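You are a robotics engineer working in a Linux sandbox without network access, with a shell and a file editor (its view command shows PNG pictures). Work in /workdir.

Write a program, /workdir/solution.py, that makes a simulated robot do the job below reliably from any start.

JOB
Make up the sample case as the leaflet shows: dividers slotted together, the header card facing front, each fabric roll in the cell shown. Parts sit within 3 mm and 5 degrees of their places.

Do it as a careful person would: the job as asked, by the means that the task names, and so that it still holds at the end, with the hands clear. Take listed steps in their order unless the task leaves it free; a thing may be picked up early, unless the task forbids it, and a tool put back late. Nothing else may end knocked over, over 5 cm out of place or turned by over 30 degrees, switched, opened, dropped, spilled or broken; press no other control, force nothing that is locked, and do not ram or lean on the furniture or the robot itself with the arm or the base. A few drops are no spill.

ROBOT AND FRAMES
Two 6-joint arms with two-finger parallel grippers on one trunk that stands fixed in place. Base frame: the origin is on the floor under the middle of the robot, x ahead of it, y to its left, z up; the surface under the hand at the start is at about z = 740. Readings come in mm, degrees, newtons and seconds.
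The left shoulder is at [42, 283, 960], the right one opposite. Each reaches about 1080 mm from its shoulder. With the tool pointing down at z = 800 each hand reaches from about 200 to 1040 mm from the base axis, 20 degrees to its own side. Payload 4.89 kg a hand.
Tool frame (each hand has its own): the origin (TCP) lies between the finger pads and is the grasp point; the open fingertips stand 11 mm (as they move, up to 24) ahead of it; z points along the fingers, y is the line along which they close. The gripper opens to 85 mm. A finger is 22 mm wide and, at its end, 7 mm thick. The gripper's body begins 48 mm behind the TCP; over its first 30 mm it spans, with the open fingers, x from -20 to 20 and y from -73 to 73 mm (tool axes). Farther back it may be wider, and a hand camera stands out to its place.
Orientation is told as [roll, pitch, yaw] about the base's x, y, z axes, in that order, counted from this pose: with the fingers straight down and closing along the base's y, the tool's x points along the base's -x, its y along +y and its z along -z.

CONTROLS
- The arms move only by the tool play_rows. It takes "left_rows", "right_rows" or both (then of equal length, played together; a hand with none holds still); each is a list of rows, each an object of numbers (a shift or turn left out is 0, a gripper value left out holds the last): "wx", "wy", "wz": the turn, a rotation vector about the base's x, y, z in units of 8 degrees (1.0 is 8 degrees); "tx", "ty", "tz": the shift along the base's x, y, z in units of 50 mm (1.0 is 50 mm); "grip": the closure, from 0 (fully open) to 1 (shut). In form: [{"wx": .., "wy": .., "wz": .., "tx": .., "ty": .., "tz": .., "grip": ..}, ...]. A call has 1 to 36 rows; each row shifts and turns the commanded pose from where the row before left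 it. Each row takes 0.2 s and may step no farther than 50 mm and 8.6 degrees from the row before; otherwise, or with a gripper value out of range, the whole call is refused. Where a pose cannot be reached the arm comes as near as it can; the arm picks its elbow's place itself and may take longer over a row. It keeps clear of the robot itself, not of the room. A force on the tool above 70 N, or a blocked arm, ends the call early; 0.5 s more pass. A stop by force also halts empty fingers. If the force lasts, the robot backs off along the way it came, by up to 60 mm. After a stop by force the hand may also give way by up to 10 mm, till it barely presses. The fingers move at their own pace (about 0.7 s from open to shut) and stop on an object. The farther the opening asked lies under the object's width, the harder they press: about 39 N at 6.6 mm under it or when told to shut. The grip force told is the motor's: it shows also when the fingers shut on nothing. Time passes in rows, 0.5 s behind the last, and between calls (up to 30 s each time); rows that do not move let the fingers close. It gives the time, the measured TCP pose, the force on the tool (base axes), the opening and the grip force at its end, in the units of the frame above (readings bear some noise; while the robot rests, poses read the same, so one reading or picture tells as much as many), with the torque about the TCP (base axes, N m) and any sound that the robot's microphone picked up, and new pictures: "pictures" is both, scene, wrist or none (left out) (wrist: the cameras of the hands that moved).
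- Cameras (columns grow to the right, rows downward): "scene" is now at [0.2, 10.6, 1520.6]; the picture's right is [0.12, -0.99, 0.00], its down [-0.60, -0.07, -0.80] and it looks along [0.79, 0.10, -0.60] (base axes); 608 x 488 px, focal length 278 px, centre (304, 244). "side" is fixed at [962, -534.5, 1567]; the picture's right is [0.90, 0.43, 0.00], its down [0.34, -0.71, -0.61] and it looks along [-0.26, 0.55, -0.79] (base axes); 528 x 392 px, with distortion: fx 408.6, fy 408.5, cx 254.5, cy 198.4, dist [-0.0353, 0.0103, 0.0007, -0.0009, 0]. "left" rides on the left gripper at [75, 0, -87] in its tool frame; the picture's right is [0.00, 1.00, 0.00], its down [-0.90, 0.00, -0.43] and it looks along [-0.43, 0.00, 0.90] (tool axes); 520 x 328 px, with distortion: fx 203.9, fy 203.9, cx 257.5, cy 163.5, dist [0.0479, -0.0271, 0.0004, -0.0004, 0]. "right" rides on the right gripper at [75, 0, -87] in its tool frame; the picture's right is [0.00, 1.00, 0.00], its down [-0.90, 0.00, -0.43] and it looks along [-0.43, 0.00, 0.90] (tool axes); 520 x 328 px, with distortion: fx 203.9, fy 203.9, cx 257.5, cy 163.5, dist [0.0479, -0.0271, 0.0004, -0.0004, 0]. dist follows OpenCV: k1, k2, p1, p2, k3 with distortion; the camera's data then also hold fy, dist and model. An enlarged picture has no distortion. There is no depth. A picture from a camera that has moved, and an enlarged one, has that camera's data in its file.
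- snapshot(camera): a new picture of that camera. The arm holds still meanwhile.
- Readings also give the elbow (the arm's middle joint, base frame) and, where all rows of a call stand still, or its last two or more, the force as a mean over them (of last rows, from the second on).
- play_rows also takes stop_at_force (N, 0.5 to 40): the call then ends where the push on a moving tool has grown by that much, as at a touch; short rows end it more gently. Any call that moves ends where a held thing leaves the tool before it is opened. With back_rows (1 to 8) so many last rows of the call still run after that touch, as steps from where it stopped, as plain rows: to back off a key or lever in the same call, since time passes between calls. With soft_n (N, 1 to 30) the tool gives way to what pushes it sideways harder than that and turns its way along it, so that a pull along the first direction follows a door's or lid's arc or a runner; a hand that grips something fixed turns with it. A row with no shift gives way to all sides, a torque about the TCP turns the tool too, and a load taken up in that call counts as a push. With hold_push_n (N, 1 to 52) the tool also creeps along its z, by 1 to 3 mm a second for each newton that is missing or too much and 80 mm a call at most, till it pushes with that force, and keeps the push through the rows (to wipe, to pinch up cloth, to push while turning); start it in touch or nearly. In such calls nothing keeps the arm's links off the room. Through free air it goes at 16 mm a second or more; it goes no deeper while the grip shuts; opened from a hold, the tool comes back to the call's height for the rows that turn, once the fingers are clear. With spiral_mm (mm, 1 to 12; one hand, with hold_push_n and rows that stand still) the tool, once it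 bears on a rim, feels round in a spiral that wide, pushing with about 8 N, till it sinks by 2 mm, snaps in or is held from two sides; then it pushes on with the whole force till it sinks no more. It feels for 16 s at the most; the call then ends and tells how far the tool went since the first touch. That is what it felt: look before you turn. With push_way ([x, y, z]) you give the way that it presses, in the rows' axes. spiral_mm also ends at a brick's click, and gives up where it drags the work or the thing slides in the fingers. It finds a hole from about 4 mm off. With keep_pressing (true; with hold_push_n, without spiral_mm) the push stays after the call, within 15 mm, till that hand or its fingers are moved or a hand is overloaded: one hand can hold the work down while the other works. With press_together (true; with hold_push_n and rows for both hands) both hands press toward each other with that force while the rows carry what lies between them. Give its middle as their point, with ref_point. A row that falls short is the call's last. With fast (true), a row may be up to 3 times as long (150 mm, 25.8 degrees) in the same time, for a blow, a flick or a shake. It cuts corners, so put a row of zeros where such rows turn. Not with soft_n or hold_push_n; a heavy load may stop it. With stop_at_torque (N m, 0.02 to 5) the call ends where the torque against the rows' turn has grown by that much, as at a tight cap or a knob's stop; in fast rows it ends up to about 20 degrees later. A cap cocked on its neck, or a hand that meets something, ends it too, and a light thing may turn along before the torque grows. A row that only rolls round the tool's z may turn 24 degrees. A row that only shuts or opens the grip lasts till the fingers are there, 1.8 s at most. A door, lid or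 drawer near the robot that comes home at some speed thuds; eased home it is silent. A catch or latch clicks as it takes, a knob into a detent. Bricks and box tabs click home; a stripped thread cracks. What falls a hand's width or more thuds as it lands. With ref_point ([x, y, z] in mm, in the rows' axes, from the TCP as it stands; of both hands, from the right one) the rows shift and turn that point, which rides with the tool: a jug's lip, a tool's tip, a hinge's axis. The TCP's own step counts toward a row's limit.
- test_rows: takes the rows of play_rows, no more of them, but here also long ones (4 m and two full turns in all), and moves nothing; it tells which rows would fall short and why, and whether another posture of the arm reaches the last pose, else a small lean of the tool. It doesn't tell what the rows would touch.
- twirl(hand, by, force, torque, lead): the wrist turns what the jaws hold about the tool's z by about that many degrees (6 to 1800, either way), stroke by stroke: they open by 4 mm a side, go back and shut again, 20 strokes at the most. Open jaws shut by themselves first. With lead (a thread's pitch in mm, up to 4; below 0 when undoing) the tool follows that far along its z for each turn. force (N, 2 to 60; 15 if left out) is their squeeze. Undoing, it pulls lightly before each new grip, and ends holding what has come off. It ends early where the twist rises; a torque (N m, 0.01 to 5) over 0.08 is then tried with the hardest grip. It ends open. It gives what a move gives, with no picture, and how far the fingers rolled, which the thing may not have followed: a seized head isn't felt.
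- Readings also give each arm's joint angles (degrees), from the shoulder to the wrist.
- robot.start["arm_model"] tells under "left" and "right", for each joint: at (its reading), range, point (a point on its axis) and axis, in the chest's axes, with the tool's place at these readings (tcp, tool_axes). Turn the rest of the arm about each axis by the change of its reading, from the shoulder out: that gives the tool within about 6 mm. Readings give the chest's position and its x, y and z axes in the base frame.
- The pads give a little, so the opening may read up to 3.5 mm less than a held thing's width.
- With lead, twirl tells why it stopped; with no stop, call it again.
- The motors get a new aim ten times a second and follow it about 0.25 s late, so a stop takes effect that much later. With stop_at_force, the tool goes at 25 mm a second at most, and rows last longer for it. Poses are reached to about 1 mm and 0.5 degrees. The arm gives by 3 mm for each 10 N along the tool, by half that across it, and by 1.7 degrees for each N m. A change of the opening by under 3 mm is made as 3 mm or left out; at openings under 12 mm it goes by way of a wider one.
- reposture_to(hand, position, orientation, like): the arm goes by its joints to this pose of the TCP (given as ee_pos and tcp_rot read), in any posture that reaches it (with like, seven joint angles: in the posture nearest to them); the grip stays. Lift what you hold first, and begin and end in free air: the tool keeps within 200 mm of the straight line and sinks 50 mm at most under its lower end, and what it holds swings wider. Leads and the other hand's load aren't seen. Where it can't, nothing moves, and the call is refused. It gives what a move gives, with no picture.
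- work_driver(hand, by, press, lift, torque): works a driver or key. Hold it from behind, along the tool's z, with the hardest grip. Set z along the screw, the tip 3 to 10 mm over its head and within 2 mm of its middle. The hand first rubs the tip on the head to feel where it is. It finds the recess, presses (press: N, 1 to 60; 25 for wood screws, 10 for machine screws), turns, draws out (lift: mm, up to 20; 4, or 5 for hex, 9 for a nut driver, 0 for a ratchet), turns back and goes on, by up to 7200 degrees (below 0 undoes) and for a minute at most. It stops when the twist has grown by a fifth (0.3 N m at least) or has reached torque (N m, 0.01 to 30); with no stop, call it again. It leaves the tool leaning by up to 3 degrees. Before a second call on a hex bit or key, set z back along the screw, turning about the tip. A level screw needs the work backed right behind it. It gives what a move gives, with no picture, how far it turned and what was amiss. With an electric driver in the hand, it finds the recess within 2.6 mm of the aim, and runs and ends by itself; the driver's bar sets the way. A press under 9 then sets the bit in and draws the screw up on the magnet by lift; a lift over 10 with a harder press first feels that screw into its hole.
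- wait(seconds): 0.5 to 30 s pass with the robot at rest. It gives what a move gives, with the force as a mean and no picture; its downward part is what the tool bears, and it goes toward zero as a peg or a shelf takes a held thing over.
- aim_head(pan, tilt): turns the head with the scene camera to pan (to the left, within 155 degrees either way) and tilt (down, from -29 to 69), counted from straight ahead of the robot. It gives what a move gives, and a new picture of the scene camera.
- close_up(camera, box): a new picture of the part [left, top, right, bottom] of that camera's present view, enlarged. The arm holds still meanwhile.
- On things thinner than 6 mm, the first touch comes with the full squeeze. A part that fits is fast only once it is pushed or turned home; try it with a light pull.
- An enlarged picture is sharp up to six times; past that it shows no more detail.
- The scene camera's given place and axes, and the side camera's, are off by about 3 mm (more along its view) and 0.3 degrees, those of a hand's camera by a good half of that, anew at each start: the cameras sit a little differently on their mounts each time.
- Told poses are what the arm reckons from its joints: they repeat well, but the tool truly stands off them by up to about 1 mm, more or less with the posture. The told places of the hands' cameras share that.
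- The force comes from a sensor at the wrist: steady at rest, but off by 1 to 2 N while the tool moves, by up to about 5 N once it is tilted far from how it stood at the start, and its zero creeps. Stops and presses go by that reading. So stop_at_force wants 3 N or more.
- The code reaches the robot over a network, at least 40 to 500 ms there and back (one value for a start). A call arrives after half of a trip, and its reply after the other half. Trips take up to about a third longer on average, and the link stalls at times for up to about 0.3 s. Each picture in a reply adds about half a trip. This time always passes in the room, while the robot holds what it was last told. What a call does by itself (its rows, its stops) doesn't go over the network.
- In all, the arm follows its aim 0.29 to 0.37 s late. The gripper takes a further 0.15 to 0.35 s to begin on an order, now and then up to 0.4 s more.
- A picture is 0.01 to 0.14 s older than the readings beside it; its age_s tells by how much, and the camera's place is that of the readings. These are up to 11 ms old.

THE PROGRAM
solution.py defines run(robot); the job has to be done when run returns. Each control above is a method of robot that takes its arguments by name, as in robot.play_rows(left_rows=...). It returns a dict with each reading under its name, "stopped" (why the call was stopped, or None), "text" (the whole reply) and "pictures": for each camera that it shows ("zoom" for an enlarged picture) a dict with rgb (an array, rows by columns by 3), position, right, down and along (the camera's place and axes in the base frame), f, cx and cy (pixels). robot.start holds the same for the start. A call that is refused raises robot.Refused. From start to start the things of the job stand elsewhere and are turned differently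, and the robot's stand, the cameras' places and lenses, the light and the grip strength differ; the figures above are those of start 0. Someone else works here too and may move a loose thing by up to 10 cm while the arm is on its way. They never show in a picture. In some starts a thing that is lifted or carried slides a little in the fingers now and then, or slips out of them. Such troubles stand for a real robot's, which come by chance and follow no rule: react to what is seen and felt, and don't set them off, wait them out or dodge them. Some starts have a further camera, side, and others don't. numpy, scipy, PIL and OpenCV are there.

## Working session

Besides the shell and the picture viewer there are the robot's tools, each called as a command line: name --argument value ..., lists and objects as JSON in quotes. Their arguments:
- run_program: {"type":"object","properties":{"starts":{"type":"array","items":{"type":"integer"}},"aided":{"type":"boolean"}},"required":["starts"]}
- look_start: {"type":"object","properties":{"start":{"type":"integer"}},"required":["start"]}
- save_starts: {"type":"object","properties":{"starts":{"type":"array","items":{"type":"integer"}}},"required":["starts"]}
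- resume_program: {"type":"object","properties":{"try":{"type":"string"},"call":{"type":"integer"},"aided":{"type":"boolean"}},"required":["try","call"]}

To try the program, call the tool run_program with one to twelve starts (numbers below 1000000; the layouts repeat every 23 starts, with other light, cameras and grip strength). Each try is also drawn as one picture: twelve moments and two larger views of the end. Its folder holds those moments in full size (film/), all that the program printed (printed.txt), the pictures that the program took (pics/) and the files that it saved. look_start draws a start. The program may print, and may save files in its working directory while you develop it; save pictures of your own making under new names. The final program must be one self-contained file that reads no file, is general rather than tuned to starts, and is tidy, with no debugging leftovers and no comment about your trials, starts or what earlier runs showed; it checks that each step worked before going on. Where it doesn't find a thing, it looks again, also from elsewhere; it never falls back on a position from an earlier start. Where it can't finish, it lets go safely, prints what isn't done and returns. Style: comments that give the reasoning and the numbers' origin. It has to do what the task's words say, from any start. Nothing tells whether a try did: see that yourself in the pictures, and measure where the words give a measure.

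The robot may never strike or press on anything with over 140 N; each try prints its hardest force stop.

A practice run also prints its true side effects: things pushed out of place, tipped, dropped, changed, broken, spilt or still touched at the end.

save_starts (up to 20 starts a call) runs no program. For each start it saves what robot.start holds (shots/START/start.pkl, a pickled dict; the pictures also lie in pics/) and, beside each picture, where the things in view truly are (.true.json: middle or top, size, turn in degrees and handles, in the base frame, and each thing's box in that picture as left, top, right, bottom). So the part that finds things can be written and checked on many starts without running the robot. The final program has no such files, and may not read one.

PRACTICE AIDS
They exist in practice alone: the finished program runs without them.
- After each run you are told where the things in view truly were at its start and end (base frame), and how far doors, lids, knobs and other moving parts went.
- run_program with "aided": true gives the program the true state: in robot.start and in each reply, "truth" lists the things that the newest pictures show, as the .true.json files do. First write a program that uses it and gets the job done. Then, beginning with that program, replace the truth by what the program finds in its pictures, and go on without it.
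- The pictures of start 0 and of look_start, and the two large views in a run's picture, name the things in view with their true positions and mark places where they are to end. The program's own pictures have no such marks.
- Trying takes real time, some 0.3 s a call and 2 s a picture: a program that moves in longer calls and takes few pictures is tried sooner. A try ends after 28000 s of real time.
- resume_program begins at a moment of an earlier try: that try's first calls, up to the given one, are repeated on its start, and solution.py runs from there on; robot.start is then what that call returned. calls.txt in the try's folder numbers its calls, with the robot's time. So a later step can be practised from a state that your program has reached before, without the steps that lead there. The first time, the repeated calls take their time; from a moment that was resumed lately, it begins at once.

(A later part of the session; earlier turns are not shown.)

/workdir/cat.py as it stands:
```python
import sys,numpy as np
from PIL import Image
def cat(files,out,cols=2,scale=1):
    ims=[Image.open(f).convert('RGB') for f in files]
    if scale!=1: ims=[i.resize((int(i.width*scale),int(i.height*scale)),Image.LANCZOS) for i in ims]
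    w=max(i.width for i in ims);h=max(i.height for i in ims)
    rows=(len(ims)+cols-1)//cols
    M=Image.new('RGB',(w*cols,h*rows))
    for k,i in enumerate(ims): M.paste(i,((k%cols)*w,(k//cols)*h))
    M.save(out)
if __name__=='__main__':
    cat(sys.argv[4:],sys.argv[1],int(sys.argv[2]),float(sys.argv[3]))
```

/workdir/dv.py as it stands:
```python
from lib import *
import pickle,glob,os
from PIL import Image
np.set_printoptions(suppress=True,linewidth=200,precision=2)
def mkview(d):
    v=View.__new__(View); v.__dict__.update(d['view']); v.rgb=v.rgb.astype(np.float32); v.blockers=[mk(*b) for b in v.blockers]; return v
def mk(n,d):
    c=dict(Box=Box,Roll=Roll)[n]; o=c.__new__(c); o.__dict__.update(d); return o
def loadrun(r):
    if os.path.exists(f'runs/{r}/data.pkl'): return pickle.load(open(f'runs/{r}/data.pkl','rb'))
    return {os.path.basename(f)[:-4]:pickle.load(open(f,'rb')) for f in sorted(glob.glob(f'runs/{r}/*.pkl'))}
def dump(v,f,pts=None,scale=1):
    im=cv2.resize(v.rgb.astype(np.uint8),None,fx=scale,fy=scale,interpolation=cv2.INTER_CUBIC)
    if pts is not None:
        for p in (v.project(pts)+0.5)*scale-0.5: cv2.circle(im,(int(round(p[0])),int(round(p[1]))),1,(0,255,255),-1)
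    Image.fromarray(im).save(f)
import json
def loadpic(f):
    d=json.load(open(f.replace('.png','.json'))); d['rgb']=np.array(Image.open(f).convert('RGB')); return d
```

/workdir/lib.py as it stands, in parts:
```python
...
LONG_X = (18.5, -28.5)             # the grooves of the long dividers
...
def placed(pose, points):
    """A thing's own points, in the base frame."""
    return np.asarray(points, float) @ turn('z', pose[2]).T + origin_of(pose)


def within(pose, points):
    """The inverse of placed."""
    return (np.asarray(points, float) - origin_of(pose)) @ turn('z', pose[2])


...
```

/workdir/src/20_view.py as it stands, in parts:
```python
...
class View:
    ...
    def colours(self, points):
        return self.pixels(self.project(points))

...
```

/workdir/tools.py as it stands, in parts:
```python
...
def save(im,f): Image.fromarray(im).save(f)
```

run_program --starts '[48,50,51,52,53,54]'

```text
start 48: the program ran to its end; ended at 434 s after 232 calls; force stops 0; side effects: none; picture: runs/017_start48/film.png
truly, at the start (base frame, mm): sample case middle [835.0, 128.0, 769.0], turned 91.0 degrees; long divider middle [762.0, 384.0, 768.0], turned -111.0 degrees; cross divider middle [836.0, 355.0, 768.0], turned -111.0 degrees; long divider middle [799.0, 369.0, 768.0], turned -111.0 degrees; cross divider middle [874.0, 340.0, 768.0], turned -111.0 degrees; header card middle [908.0, 326.0, 810.0], turned -111.0 degrees; fabric roll middle [928.0, -131.0, 775.0], turned -88.0 degrees; fabric roll middle [940.0, -195.0, 775.0], turned -76.0 degrees; fabric roll middle [791.0, -114.0, 775.0], turned -96.0 degrees; fabric roll middle [934.0, -30.0, 775.0], turned -97.0 degrees; fabric roll middle [630.0, -189.0,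 775.0], turned -64.0 degrees; fabric roll middle [857.0, -118.0, 775.0], turned 61.0 degrees; fabric roll middle [706.0, -152.0, 775.0], turned -82.0 degrees; fabric roll middle [825.0, -190.0, 775.0], turned -74.0 degrees; fabric roll middle [681.0, -28.0, 775.0], turned -54.0 degrees; slotted block middle [836.0, 355.0, 750.0], turned -111.0 degrees
truly, at the end (base frame, mm): sample case middle [835.0, 104.0, 769.0], turned -64.0 degrees; long divider middle [852.0, 112.0, 767.0], turned -64.0 degrees; cross divider middle [842.0, 79.0, 767.0], turned -154.0 degrees; long divider middle [809.0, 92.0, 767.0], turned -64.0 degrees; cross divider middle [820.0, 125.0, 767.0], turned -155.0 degrees; header card middle [904.0, 138.0, 809.0], turned -65.0 degrees; fabric roll middle [850.0, 168.0, 782.0], turned -65.0 degrees; fabric roll middle [872.0, 121.0, 782.0], turned -25.0 degrees; fabric roll middle [791.0, -118.0, 775.0], turned -94.0 degrees; fabric roll middle [808.0, 145.0, 782.0], turned -50.0 degrees; fabric roll middle [630.0, -189.0, 775.0], turned -64.0 degrees; fabric roll middle [857.0, -118.0, 775.0], turned 61.0 degrees; fabric roll middle [706.0, -152.0, 775.0], turned -82.0 degrees; fabric roll middle [825.0, -190.0, 775.0], turned -74.0 degrees; fabric roll middle [681.0, -28.0, 775.0], turned -54.0 degrees
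not done: a roll is not to be seen
TROUBLE a roll is not where it was
INSPECT 0 [ 873.27 -172.95  770.97] 0.13 0.9
SABOTAGE right [802.9 136.9 876.7   0.  -27.8  65.4]
TROUBLE let go
INSPECT 3 [808.32 144.92 781.15] 0.03 0.98
SABOTAGE right [816.3 -57.8 903.   -0.1 -27.9  36.6]
TROUBLE let go
INSPECT 2 [ 802.62 -114.31  782.55] 144.25 0.39
INSPECT 2 [ 774.04 -118.32  724.18] 38.09 0.44
INSPECT 2 [ 803.13 -114.34  781.41] 93.68 0.41
TROUBLE a roll is not to be seen
INSPECT 2 [ 782.83 -120.3   817.18] 52.06 0.42
INSPECT 2 [ 772.16 -129.54  840.59] 78.06 0.32
INSPECT 2 [ 809.36 -112.15  768.15] 134.66 0.42
TROUBLE a roll is not to be seen

start 50: the program ran to its end; ended at 636 s after 354 calls; force stops 0; side effects: none; picture: runs/017_start50/film.png
truly, at the start (base frame, mm): sample case middle [830.0, -20.0, 769.0], turned -89.0 degrees; long divider middle [773.0, 182.0, 768.0], turned -76.0 degrees; cross divider middle [850.0, 202.0, 768.0], turned -76.0 degrees; long divider middle [811.0, 192.0, 768.0], turned -76.0 degrees; cross divider middle [889.0, 212.0, 768.0], turned -76.0 degrees; header card middle [925.0, 221.0, 810.0], turned -76.0 degrees; fabric roll middle [866.0, -278.0, 775.0], turned -91.0 degrees; fabric roll middle [920.0, -337.0, 775.0], turned -82.0 degrees; fabric roll middle [756.0, -171.0, 775.0], turned 103.0 degrees; fabric roll middle [925.0, -166.0, 775.0], turned -97.0 degrees; fabric roll middle [702.0, -255.0, 775.0], turned 165.0 degrees; fabric roll middle [927.0, -253.0, 775.0], turned -68.0 degrees; fabric roll middle [780.0, -320.0, 775.0], turned -114.0 degrees; fabric roll middle [856.0, -375.0, 775.0], turned -91.0 degrees; fabric roll middle [826.0, -219.0, 775.0], turned -92.0 degrees; slotted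 block middle [850.0, 202.0, 750.0], turned -76.0 degrees
truly, at the end (base frame, mm): sample case middle [833.0, -20.0, 769.0], turned -83.0 degrees; long divider middle [852.0, -18.0, 767.0], turned -83.0 degrees; cross divider middle [832.0, -46.0, 767.0], turned -173.0 degrees; long divider middle [805.0, -24.0, 767.0], turned -83.0 degrees; cross divider middle [826.0, 4.0, 767.0], turned -173.0 degrees; header card middle [909.0, -10.0, 809.0], turned -83.0 degrees; fabric roll middle [868.0, 35.0, 782.0], turned -16.0 degrees; fabric roll middle [875.0, -15.0, 782.0], turned -161.0 degrees; fabric roll middle [880.0, -66.0, 782.0], turned 130.0 degrees; fabric roll middle [822.0, 29.0, 782.0], turned -66.0 degrees; fabric roll middle [828.0, -21.0, 782.0], turned -162.0 degrees; fabric roll middle [833.0, -72.0, 782.0], turned -32.0 degrees; fabric roll middle [774.0, 23.0, 782.0], turned -75.0 degrees; fabric roll middle [781.0, -27.0, 782.0], turned -48.0 degrees; fabric roll middle [787.0, -78.0, 782.0], turned -60.0 degrees
done
SABOTAGE right [ 857.6 -164.8  903.7    0.3  -27.9   23.6]
TROUBLE let go
INSPECT 0 [ 866.94 -257.51  771.64] 0.07 0.89
SABOTAGE right [ 898.8 -259.9  901.8    0.1  -27.9   15.8]
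TROUBLE let go
INSPECT 1 [ 919.16 -338.28  771.13] 0.06 0.86
SABOTAGE right [867.  -23.3 909.8   0.2 -28.   46.8]
TROUBLE let go
INSPECT 1 [ 862.26 -160.78  759.43] 90.47 0.89
ASIDE 1 14.26 right [ 868.7  -160.47  775.07    0.      0.47   74.4 ] 90.0
ASIDE 1 9.03 right [ 681.13  -93.08  777.51    0.     45.   -115.55] 45.0

start 51: the program ran to its end; ended at 657 s after 374 calls; force stops 0; side effects: none; picture: runs/017_start51/film.png
truly, at the start (base frame, mm): sample case middle [890.0, 70.0, 769.0], turned -96.0 degrees; long divider middle [697.0, 263.0, 768.0], turned -81.0 degrees; cross divider middle [776.0, 277.0, 768.0], turned -81.0 degrees; long divider middle [736.0, 270.0, 768.0], turned -81.0 degrees; cross divider middle [815.0, 283.0, 768.0], turned -81.0 degrees; header card middle [852.0, 289.0, 810.0], turned -81.0 degrees; fabric roll middle [849.0, -165.0, 775.0], turned -121.0 degrees; fabric roll middle [1019.0, -153.0, 775.0], turned -96.0 degrees; fabric roll middle [676.0, 29.0, 775.0], turned -122.0 degrees; fabric roll middle [946.0, -110.0, 775.0], turned -92.0 degrees; fabric roll middle [690.0, -257.0, 775.0], turned 137.0 degrees; fabric roll middle [917.0, -176.0, 775.0], turned -104.0 degrees; fabric roll middle [763.0, -178.0, 775.0], turned -63.0 degrees; fabric roll middle [928.0, -246.0, 775.0], turned -72.0 degrees; fabric roll middle [788.0, -91.0, 775.0], turned 61.0 degrees; slotted block middle [776.0, 277.0, 750.0], turned -81.0 degrees
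truly, at the end (base frame, mm): sample case middle [868.0, 70.0, 769.0], turned -78.0 degrees; long divider middle [886.0, 74.0, 767.0], turned -78.0 degrees; cross divider middle [869.0, 44.0, 767.0], turned -168.0 degrees; long divider middle [840.0, 64.0, 767.0], turned -78.0 degrees; cross divider middle [858.0, 94.0, 767.0], turned -168.0 degrees; header card middle [943.0, 87.0, 809.0], turned -78.0 degrees; fabric roll middle [898.0, 127.0, 782.0], turned 162.0 degrees; fabric roll middle [908.0, 78.0, 782.0], turned -60.0 degrees; fabric roll middle [919.0, 28.0, 782.0], turned -106.0 degrees; fabric roll middle [853.0, 117.0, 782.0], turned -60.0 degrees; fabric roll middle [863.0, 68.0, 782.0], turned 174.0 degrees; fabric roll middle [874.0, 18.0, 782.0], turned -67.0 degrees; fabric roll middle [806.0, 108.0, 782.0], turned -29.0 degrees; fabric roll middle [817.0, 58.0, 782.0], turned -31.0 degrees; fabric roll middle [827.0, 9.0, 782.0], turned 90.0 degrees
done
SABOTAGE right [875.8  46.5 907.3   0.  -28.1  43.4]
TROUBLE let go
INSPECT 0 [883.04 -64.71 761.73] 87.08 0.85
ASIDE 0 16.1 right [882.88 -63.93 777.35   0.    -2.92 -78.62] 90.0
ASIDE 0 15.08 right [ 695.8   -77.34  777.51    0.     45.   -115.04] 45.0
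SABOTAGE right [697.4 -66.9 878.   -0.1   4.5 -49.1]
TROUBLE let go
INSPECT 0 [709.57 -85.12 759.78] 89.4 0.88
ASIDE 0 14.59 right [709.48 -84.98 775.42   0.    -0.6  -54.89] 90.0
SABOTAGE right [702.3 -84.  858.9   0.   -0.1  23.9]
TROUBLE let go
INSPECT 0 [704.33 -85.39 757.15] 90.84 0.89
ASIDE 0 8.8 right [668.42 -90.09 771.13   0.   -45.84   7.45] -45.0
TROUBLE a roll is not where it was
INSPECT 0 [703.27 -85.65 759.18] 89.91 0.92
ASIDE 0 11.31 right [667.59 -90.39 773.75   0.   -44.91   7.56] -45.0

start 52: the program ran to its end; ended at 604 s after 342 calls; force stops 0; side effects: none; picture: runs/017_start52/film.png
truly, at the start (base frame, mm): sample case middle [818.0, -58.0, 769.0], turned 85.0 degrees; long divider middle [744.0, 189.0, 768.0], turned -114.0 degrees; cross divider middle [816.0, 156.0, 768.0], turned -114.0 degrees; long divider middle [780.0, 172.0, 768.0], turned -114.0 degrees; cross divider middle [853.0, 139.0, 768.0], turned -114.0 degrees; header card middle [887.0, 124.0, 810.0], turned -114.0 degrees; fabric roll middle [839.0, -283.0, 775.0], turned -87.0 degrees; fabric roll middle [1022.0, -294.0, 775.0], turned -35.0 degrees; fabric roll middle [756.0, -199.0, 775.0], turned -71.0 degrees; fabric roll middle [921.0, -198.0, 775.0], turned -83.0 degrees; fabric roll middle [746.0, -340.0, 775.0], turned -140.0 degrees; fabric roll middle [938.0, -311.0, 775.0], turned 13.0 degrees; fabric roll middle [672.0, -196.0, 775.0], turned -61.0 degrees; fabric roll middle [839.0, -353.0, 775.0], turned -72.0 degrees; fabric roll middle [823.0, -207.0, 775.0], turned -107.0 degrees; slotted block middle [816.0, 156.0, 750.0], turned -114.0 degrees
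truly, at the end (base frame, mm): sample case middle [745.0, -58.0, 769.0], turned -64.0 degrees; long divider middle [762.0, -49.0, 767.0], turned -64.0 degrees; cross divider middle [752.0, -82.0, 767.0], turned -154.0 degrees; long divider middle [719.0, -70.0, 767.0], turned -64.0 degrees; cross divider middle [729.0, -37.0, 767.0], turned -154.0 degrees; header card middle [814.0, -24.0, 809.0], turned -64.0 degrees; fabric roll middle [760.0, 6.0, 782.0], turned -58.0 degrees; fabric roll middle [781.0, -39.0, 782.0], turned 24.0 degrees; fabric roll middle [756.0, -199.0, 775.0], turned -71.0 degrees; fabric roll middle [800.0, -80.0, 810.0], turned -55.0 degrees; fabric roll middle [741.0, -60.0, 782.0], turned -81.0 degrees; fabric roll middle [762.0, -106.0, 782.0], turned 73.0 degrees; fabric roll middle [676.0, -35.0, 782.0], turned -14.0 degrees; fabric roll middle [698.0, -81.0, 782.0], turned -11.0 degrees; fabric roll middle [720.0, -127.0, 782.0], turned -56.0 degrees
not done: the left hand did not get there: it fell short
DROP left [892.8 133.1 903.2  -0.1  25.   65.8] from [892.7 133.1 878.7] 1.7 stopped in row 3 (left hand): the held thing left the tool; the commanded pose is now the mea
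TROUBLE the left hand lost what it held
DROP left [840.4 125.4 937.5   0.   -0.2  62.5] from [851.8 139.8 795.7] 3.0 stopped in row 4 (left hand): the held thing left the tool; the commanded pose is now the mea
TROUBLE the left hand lost what it held
SABOTAGE right [ 801.  -178.3  904.7   -0.2  -28.1   30.8]
TROUBLE let go
INSPECT 0 [ 839.58 -266.86  771.55] 0.15 0.95
SABOTAGE right [ 867.3 -161.6  902.7   -0.2  -28.2   25.7]
TROUBLE let go
INSPECT 3 [ 923.48 -197.19  771.94] 0.08 0.91
SABOTAGE right [741.4 -50.  909.4   0.3 -28.   58.4]
TROUBLE let go
INSPECT 3 [801.58 -78.66 808.18] 29.22 0.94
ASIDE 3 -0.52 right [803.16 -74.22 848.15   0.   -15.78 116.64] 45.0
TROUBLE the right hand did not get there: it fell short
TROUBLE the right hand did not get there: it fell short
INSPECT 3 [801.5  -78.81 807.64] 29.52 0.9
ASIDE 3 -0.47 left [794.9  -65.78 847.59   0.    15.52 116.83] 14.0
TROUBLE the left hand did not get there: it fell short
TROUBLE the left hand did not get there: it fell short

start 53: the program ran to its end; ended at 169 s after 85 calls; force stops 0; side effects: none; picture: runs/017_start53/film.png
truly, at the start (base frame, mm): sample case middle [853.0, -20.0, 769.0], turned -90.0 degrees; long divider middle [827.0, 200.0, 768.0], turned -92.0 degrees; cross divider middle [907.0, 197.0, 768.0], turned -92.0 degrees; long divider middle [867.0, 198.0, 768.0], turned -92.0 degrees; cross divider middle [947.0, 196.0, 768.0], turned -92.0 degrees; header card middle [984.0, 195.0, 810.0], turned -92.0 degrees; fabric roll middle [856.0, -271.0, 775.0], turned -111.0 degrees; fabric roll middle [984.0, -352.0, 775.0], turned -11.0 degrees; fabric roll middle [704.0, -183.0, 775.0], turned -88.0 degrees; fabric roll middle [930.0, -172.0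, 775.0], turned -90.0 degrees; fabric roll middle [733.0, -370.0, 775.0], turned -111.0 degrees; fabric roll middle [987.0, -253.0, 775.0], turned 9.0 degrees; fabric roll middle [677.0, -250.0, 775.0], turned -83.0 degrees; fabric roll middle [867.0, -377.0, 775.0], turned -118.0 degrees; fabric roll middle [766.0, -211.0, 775.0], turned -90.0 degrees
truly, at the end (base frame, mm): sample case middle [829.0, -21.0, 769.0], turned -84.0 degrees; long divider middle [848.0, -19.0, 767.0], turned -84.0 degrees; cross divider middle [874.0, 198.0, 768.0], turned -91.0 degrees; long divider middle [815.0, 200.0, 761.0], turned -91.0 degrees; cross divider middle [914.0, 197.0, 768.0], turned -91.0 degrees; header card middle [948.0, 196.0, 810.0], turned -91.0 degrees; fabric roll middle [856.0, -271.0, 775.0], turned -111.0 degrees; fabric roll middle [984.0, -352.0, 775.0], turned -11.0 degrees; fabric roll middle [704.0, -183.0, 775.0], turned -88.0 degrees; fabric roll middle [930.0, -172.0, 775.0], turned -90.0 degrees; fabric roll middle [733.0, -370.0, 775.0], turned -111.0 degrees; fabric roll middle [987.0, -253.0, 775.0], turned 9.0 degrees; fabric roll middle [677.0, -250.0, 775.0], turned -83.0 degrees; fabric roll middle [867.0, -377.0, 775.0], turned -118.0 degrees; fabric roll middle [766.0, -211.0, 775.0], turned -90.0 degrees
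not done: the long part is not in its place
DROP left [824.5 131.7 871.3   0.1   0.1  90.8] from [833.3 199.7 795. ] 3.2 stopped in row 5 (left hand): the held thing left the tool; the commanded pose is now the mea
TROUBLE the left hand lost what it held
TROUBLE the long part is not in its place
TROUBLE the long part is not in its place
TROUBLE the long part is not in its place

start 54: the program ran to its end; ended at 706 s after 452 calls; force stops 0; side effects: none; picture: runs/017_start54/film.png
truly, at the start (base frame, mm): sample case middle [888.0, -57.0, 769.0], turned -92.0 degrees; long divider middle [669.0, 155.0, 768.0], turned -94.0 degrees; cross divider middle [748.0, 150.0, 768.0], turned -94.0 degrees; long divider middle [708.0, 153.0, 768.0], turned -94.0 degrees; cross divider middle [788.0, 147.0, 768.0], turned -94.0 degrees; header card middle [825.0, 144.0, 810.0], turned -94.0 degrees; fabric roll middle [862.0, -279.0, 775.0], turned 156.0 degrees; fabric roll middle [1041.0, -343.0, 775.0], turned -92.0 degrees; fabric roll middle [705.0, -190.0, 775.0], turned -95.0 degrees; fabric roll middle [913.0, -213.0, 775.0], turned -87.0 degrees; fabric roll middle [716.0, -360.0, 775.0], turned -118.0 degrees; fabric roll middle [976.0, -186.0, 775.0], turned -71.0 degrees; fabric roll middle [715.0, -250.0, 775.0], turned -100.0 degrees; fabric roll middle [832.0, -367.0, 775.0], turned -61.0 degrees; fabric roll middle [817.0, -205.0, 775.0], turned -94.0 degrees; slotted block middle [748.0, 150.0, 750.0], turned -94.0 degrees
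truly, at the end (base frame, mm): sample case middle [816.0, -49.0, 769.0], turned -83.0 degrees; long divider middle [835.0, -47.0, 767.0], turned -83.0 degrees; cross divider middle [755.0, 167.0, 768.0], turned -93.0 degrees; long divider middle [788.0, -52.0, 767.0], turned -83.0 degrees; cross divider middle [808.0, -24.0, 767.0], turned -173.0 degrees; header card middle [893.0, -41.0, 809.0], turned -83.0 degrees; fabric roll middle [862.0, -279.0, 775.0], turned 156.0 degrees; fabric roll middle [1041.0, -343.0, 775.0], turned -92.0 degrees; fabric roll middle [705.0, -190.0, 775.0], turned -95.0 degrees; fabric roll middle [913.0, -213.0, 775.0], turned -87.0 degrees; fabric roll middle [716.0, -360.0, 775.0], turned -118.0 degrees; fabric roll middle [976.0, -186.0, 775.0], turned -71.0 degrees; fabric roll middle [715.0, -250.0, 775.0], turned -100.0 degrees; fabric roll middle [832.0, -367.0, 775.0], turned -61.0 degrees; fabric roll middle [817.0, -205.0, 775.0], turned -94.0 degrees
[1.93 0.62 4.14] [4.58 3.69 3.  ] [ 0.18 -0.12 -0.06] -33.54
TROUBLE the cross part does not go in
cross BLOCKED [-0.51 -0.74 21.07] [-4.24 -0.39  3.9 ] [-0.06 -0.01  0.05] 53.6
cross BLOCKED [-0.27 -0.16 21.17] [ 1.28 -0.3   3.5 ] [ 0.05 -0.15  0.  ] 26.44
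cross BLOCKED [-1.07 -0.2  21.07] [1.92 0.16 4.1 ] [-0.03 -0.09  0.06] -0.91
cross BLOCKED [-1.37 -0.18 21.07] [-1.89 -1.16  3.8 ] [-0.05 -0.21  0.01] 78.42
cross BLOCKED [-1.36  0.02 20.97] [ 2.09 -0.26  3.8 ] [-0.02 -0.01  0.  ] -24.13
cross BLOCKED [-1.96  0.06 21.27] [-0.16  0.51  4.8 ] [-0.02  0.05  0.  ] -9.07
cross BLOCKED [-1.22  0.51 21.37] [-0.69  0.15  4.9 ] [-0.01  0.01  0.04] 4.58
cross BLOCKED [-0.89 -0.42 21.47] [-0.73  0.96  4.3 ] [ 0.02  0.03 -0.06] 1.55
cross BLOCKED [ 0.84 -0.04  5.74] [2.22 3.13 7.6 ] [0.03 0.11 0.01] -28.79
cross BLOCKED [ 2.64 -0.03  3.54] [2.28 2.14 6.9 ] [0.11 0.22 0.02] -47.25
TROUBLE the cross part does not go in
cross BLOCKED [-0.48 -0.16 21.02] [-4.52 -0.06  5.5 ] [-0.07  0.06  0.02] 29.39
cross BLOCKED [-0.77 -0.14 20.92] [-0.69  0.15  4.6 ] [-0.   -0.01  0.  ] 9.37
cross BLOCKED [-2.3  -0.42 20.62] [-0.59  0.15  4.1 ] [0.04 0.05 0.01] -4.5
cross BLOCKED [-1.58 -0.18 20.62] [-0.68 -1.05  4.3 ] [-0.01  0.03  0.  ] 0.48
cross BLOCKED [-3.67  0.08 20.32] [-0.48 -1.07  4.  ] [-0.06  0.1   0.09] -17.98
cross BLOCKED [-2.28 -0.13 20.52] [-0.42 -0.27  4.5 ] [-0.01  0.07  0.02] -11.35
cross BLOCKED [-0.91  0.77 20.92] [-0.21 -1.49  4.3 ] [-0.18  0.13  0.04] -28.81
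cross BLOCKED [ 0.44 -1.34 20.92] [-2.13 -0.34  4.6 ] [-0.07  0.07  0.04] 8.08
cross BLOCKED [ 1.08 -0.81  5.54] [2.12 1.51 6.1 ] [ 0.03  0.15 -0.07] -41.61
cross BLOCKED [2.   0.74 3.14] [1.79 0.19 6.3 ] [-0.05  0.28 -0.05] -57.71
TROUBLE the cross part does not go in
cross BLOCKED [-0.36 -0.44 20.34] [ 0.2  -1.12  4.6 ] [-0.03  0.17 -0.01] -39.7
cross BLOCKED [ 1.35 -0.39 20.34] [-0.62 -0.25  4.3 ] [0.01 0.08 0.02] -11.58
cross BLOCKED [ 2.66 -0.3  20.44] [-0.8  -1.14  3.8 ] [-0.03  0.07  0.04] -9.15
cross BLOCKED [ 4.54 -0.56 20.34] [ 3.43 -2.1   3.7 ] [-0.04  0.09  0.09] -69.92
cross BLOCKED [ 5.18 -0.21 20.24] [-0.1   1.11  3.6 ] [0.01 0.1  0.1 ] -26.28
cross BLOCKED [ 6.36 -0.42 20.04] [0.14 0.49 4.6 ] [-0.05  0.12  0.02] -28.6
cross BLOCKED [ 8.13  0.23 20.04] [ 0.43 -3.15  6.  ] [-0.09  0.06  0.09] -13.04
cross BLOCKED [10.66 -0.59 20.74] [ 2.47 -0.51  4.3 ] [ 0.11  0.04 -0.02] -36.9
cross BLOCKED [ 2.24 -0.49  5.34] [2.67 0.81 5.8 ] [-0.01  0.1  -0.04] -39.25
TROUBLE the cross part does not go in
```

```bash
cd /workdir && grep -n "" runs/017_start54/log.txt | sed -n '/seated card/,$p' | head -48 | cut -c1-170; python3 - <<'EOF'
from dv import *
D=loadrun('017_start54'); print([k for k in D][:40])
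for i,k in enumerate(('seated4','held4','rack2')): dump(mkview(D[k]),f'v/i{i}.png')
EOF
python3 cat.py v/a.png 3 1 v/i0.png v/i1.png v/i2.png
```

```text
32:seated card [0.85 1.13] 0.98 41 [0.15 0.24]
33:block [749.75 148.97  -3.6 ] [ 0.3  -0.48 -0.07] 0.82 1.0
34:see_case [809.6  -49.94   4.3   -0.06] [ 0.22 -0.64 -0.02] support 0.96 311
35:held cross [-0.1  -0.79  0.  ] 0.17
36:low hover [-0.62  0.34 44.8 ] [0.1  0.1  0.27]
37:cross inserted [-0.23  0.21 -0.  ] [-1.6 -1.   5.1]
38:see_case [809.26 -49.58   4.3    0.38] [-0.34  0.36  0.  ] support 0.98 381
39:seated cross [0.14 1.46] 1.0 56 [0.17 0.26]
40:block [749.61 149.28  -3.56] [-0.14  0.32  0.05] 0.75 1.0
41:see_case [809.61 -49.61   4.31   0.05] [ 0.35 -0.03  0.  ] support 0.96 362
42:held cross [-0.2  -0.54  0.  ] 0.09
43:low hover [-0.36  0.48 44.39] [ 0.3  -0.1  -0.12]
44:cross BLOCKED [-0.95 -0.68 22.49] [-4.23 -0.29  4.6 ] [0.01 0.06 0.07] 31.32
45:low hover [-1.72 -0.22 43.49] [ 0.2   0.   -0.02]
46:cross BLOCKED [-0.78  0.21 22.39] [ 1.39 -0.2   3.8 ] [ 0.05 -0.19  0.02] 33.48
47:low hover [-3.   -0.03 43.99] [ 0.2   0.   -0.02]
48:cross BLOCKED [-1.69  0.18 22.39] [ 2.1  -0.05  4.7 ] [ 0.03 -0.17  0.03] 15.23
49:low hover [-4.52 -0.12 43.89] [-0.1  -0.1  -0.02]
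50:cross BLOCKED [-2.99  0.17 22.29] [ 2.56 -0.59  4.1 ] [ 0.01 -0.28  0.04] 38.63
51:low hover [-5.15 -0.57 44.79] [ 0.4  -0.1  -0.12]
52:cross BLOCKED [-4.34 -0.43 22.29] [ 2.46 -0.58  4.1 ] [-0.1  -0.19  0.04] 18.19
53:low hover [-6.32 -0.08 43.99] [ 0.3  -0.2  -0.02]
54:cross BLOCKED [-5.44 -0.45 22.49] [1.45 0.6  3.9 ] [-0.07 -0.24  0.  ] 42.61
55:low hover [-7.85  0.83 43.79] [ 0.2  -0.2  -0.12]
56:cross BLOCKED [-6.62 -0.06 21.99] [2.32 0.23 4.3 ] [ 0.06 -0.06 -0.07] -10.99
57:low hover [-7.59 -0.99 45.09] [ 0.    0.   -0.02]
58:cross BLOCKED [-7.58 -0.89 22.09] [-2.06 -0.75  3.6 ] [-0.1  -0.13  0.01] 64.42
59:block [750.7  149.14  -3.59] [ 1.09 -0.15 -0.03] 0.73 1.0
60:low hover [-0.15  0.19 18.24] [-0.1   0.1  -0.01]
61:cross BLOCKED [1.93 0.62 4.14] [4.58 3.69 3.  ] [ 0.18 -0.12 -0.06] -33.54
62:low hover [ 0.92  0.76 14.74] [ 0.    0.1  -0.01]
63:cross inserted [2.15 0.33 0.44] [-1.5  2.7  6.3]
64:TROUBLE the cross part does not go in
65:leaflet [1081.66  -58.49    4.  ] 0.9 edge 618.57 case [806.83 -52.37   3.74   1.74] 0.77 1.0
66:block [756.64 148.74  -4.1 ] 0.8 1.0
67:spots [0.95, 0.91, 0.9, 0.9, 0.89, 0.89, 0.87, 0.86, 0.86, 0.66, 0.58, 0.58]
68:block [750.84 148.76  -3.49] [-5.8   0.02  0.61] 0.79 1.0
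69:see_case [804.41 -50.71   4.21   0.27] [-2.42  1.66  0.47] support 0.94 360
70:held cross [ 2.5  -0.76  0.  ] -0.04
71:low hover [-0.28 -0.26 44.87] [ 0.   -0.1   0.04]
72:cross BLOCKED [-0.51 -0.74 21.07] [-4.24 -0.39  3.9 ] [-0.06 -0.01  0.05] 53.6
73:low hover [-1.15  0.11 43.97] [-0.1  -0.1   0.14]
74:cross BLOCKED [-0.27 -0.16 21.17] [ 1.28 -0.3   3.5 ] [ 0.05 -0.15  0.  ] 26.44
75:low hover [-2.17 -0.12 44.07] [-0.1   0.1   0.14]
76:cross BLOCKED [-1.07 -0.2  21.07] [1.92 0.16 4.1 ] [-0.03 -0.09  0.06] -0.91
77:low hover [-1.57 -0.06 44.37] [-0.1   0.1  -0.26]
78:cross BLOCKED [-1.37 -0.18 21.07] [-1.89 -1.16  3.8 ] [-0.05 -0.21  0.01] 78.42
79:low hover [-2.57 -0.09 43.77] [ 0.   -0.1   0.14]
['held0', 'held1', 'held2', 'held3', "held4'''", "held4''", "held4'", 'held4', 'rack0', 'rack1', "rack2'''''''", "rack2''''''", "rack2'''''", "rack2''''", "rack2'''", "rack2''", "rack2'", 'rack2', 'rack3', 'rack4', 'seated1', 'seated2', 'seated3', 'seated4']
```

View /workdir/v/a.png

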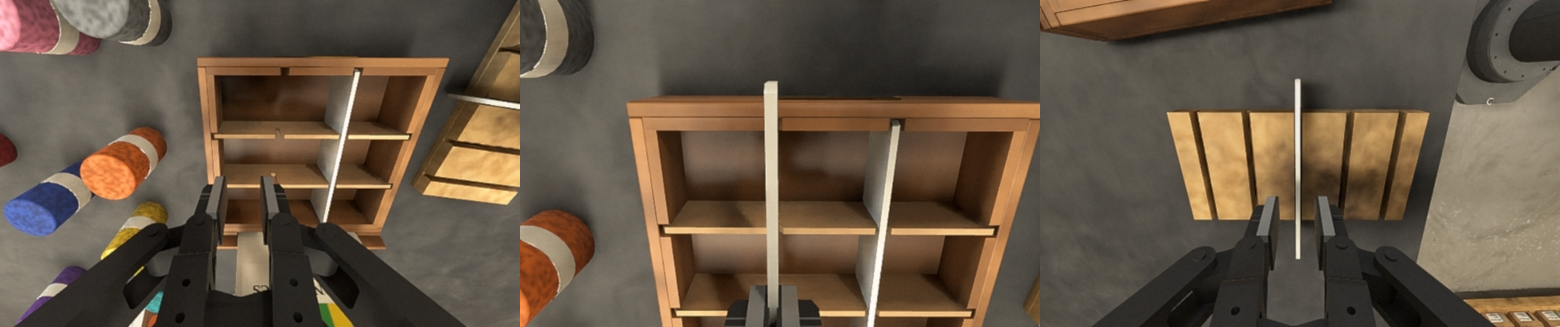

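```bash
cd /workdir && python3 - <<'EOF'
from dv import *
D=loadrun('017_start54')
d=D['seated4']; v=mkview(d); case=d['case']
ims=[]
for name,x in (('l0',LONG_X[0]),('l1',LONG_X[1])):
    # top plan at divider top
    ys=np.arange(90,-90,-0.15); xs=np.arange(x+12,x-12,-0.15)
    P=placed(case,np.dstack([*np.meshgrid(xs,ys,indexing='ij'),np.full((len(xs),len(ys)),787.)]))
    im=v.colours(P).astype(np.uint8).copy()
    for y in (80,75,25.5,-25.5,-75,-80): im[:25,int((90-y)/0.15)]=(0,255,255)
    ims.append(im)
for k in ('seated2',):
  d=D[k]; v=mkview(d); case=d['case']
  for x in LONG_X:
    ys=np.arange(90,-90,-0.15); zs=np.arange(792,760,-0.15)
    Z,Y=np.meshgrid(zs,ys,indexing='ij')
    P=placed(case,np.dstack([0*Z+x+1.5*np.sign(within(case,v.eye)[0]-x),Y,Z]))
    im=v.colours(P).astype(np.uint8).copy()
    for y in (80,75,25.5,-25.5,-75,-80): im[:25,int((90-y)/0.15)]=(0,255,255)
    ims.append(im)
Image.fromarray(np.vstack(ims)).save('v/a.png')
EOF
grep -h "cross BLOCKED" runs/01[0-7]*/log.txt | awk '{print $3,$4,$5,$6}' | head -30; grep -l "cross BLOCKED" runs/*/log.txt
```

```text
[-0.07 -0.4 41.98] [0.17
[ 0.3 0.26 42.78]
[-0.56 -0.24 40.58] [-1.01
[-0.82 0.11 34.76] [-5.65
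[-0.87 -0.32 32.96] [-4.09
[-0.82 -0.61 33.94] [-7.31
[-0.37 0.04 36.76] [-2.9
[-0.54 -1.04 33.28] [-5.88
[-0.75 -0.09 33.36] [-6.31
[-0.95 -0.68 22.49] [-4.23
[-0.78 0.21 22.39] [
[-1.69 0.18 22.39] [
[-2.99 0.17 22.29] [
[-4.34 -0.43 22.29] [
[-5.44 -0.45 22.49] [1.45
[-6.62 -0.06 21.99] [2.32
[-7.58 -0.89 22.09] [-2.06
[1.93 0.62 4.14] [4.58
[-0.51 -0.74 21.07] [-4.24
[-0.27 -0.16 21.17] [
[-1.07 -0.2 21.07] [1.92
[-1.37 -0.18 21.07] [-1.89
[-1.36 0.02 20.97] [
[-1.96 0.06 21.27] [-0.16
[-1.22 0.51 21.37] [-0.69
[-0.89 -0.42 21.47] [-0.73
[ 0.84 -0.04 5.74]
[ 2.64 -0.03 3.54]
[-0.48 -0.16 21.02] [-4.52
[-0.77 -0.14 20.92] [-0.69
runs/012_start58/log.txt
runs/013_start66/log.txt
runs/015_start46/log.txt
runs/015_start49/log.txt
runs/016_start47/log.txt
runs/016_start49/log.txt
runs/017_start54/log.txt
```

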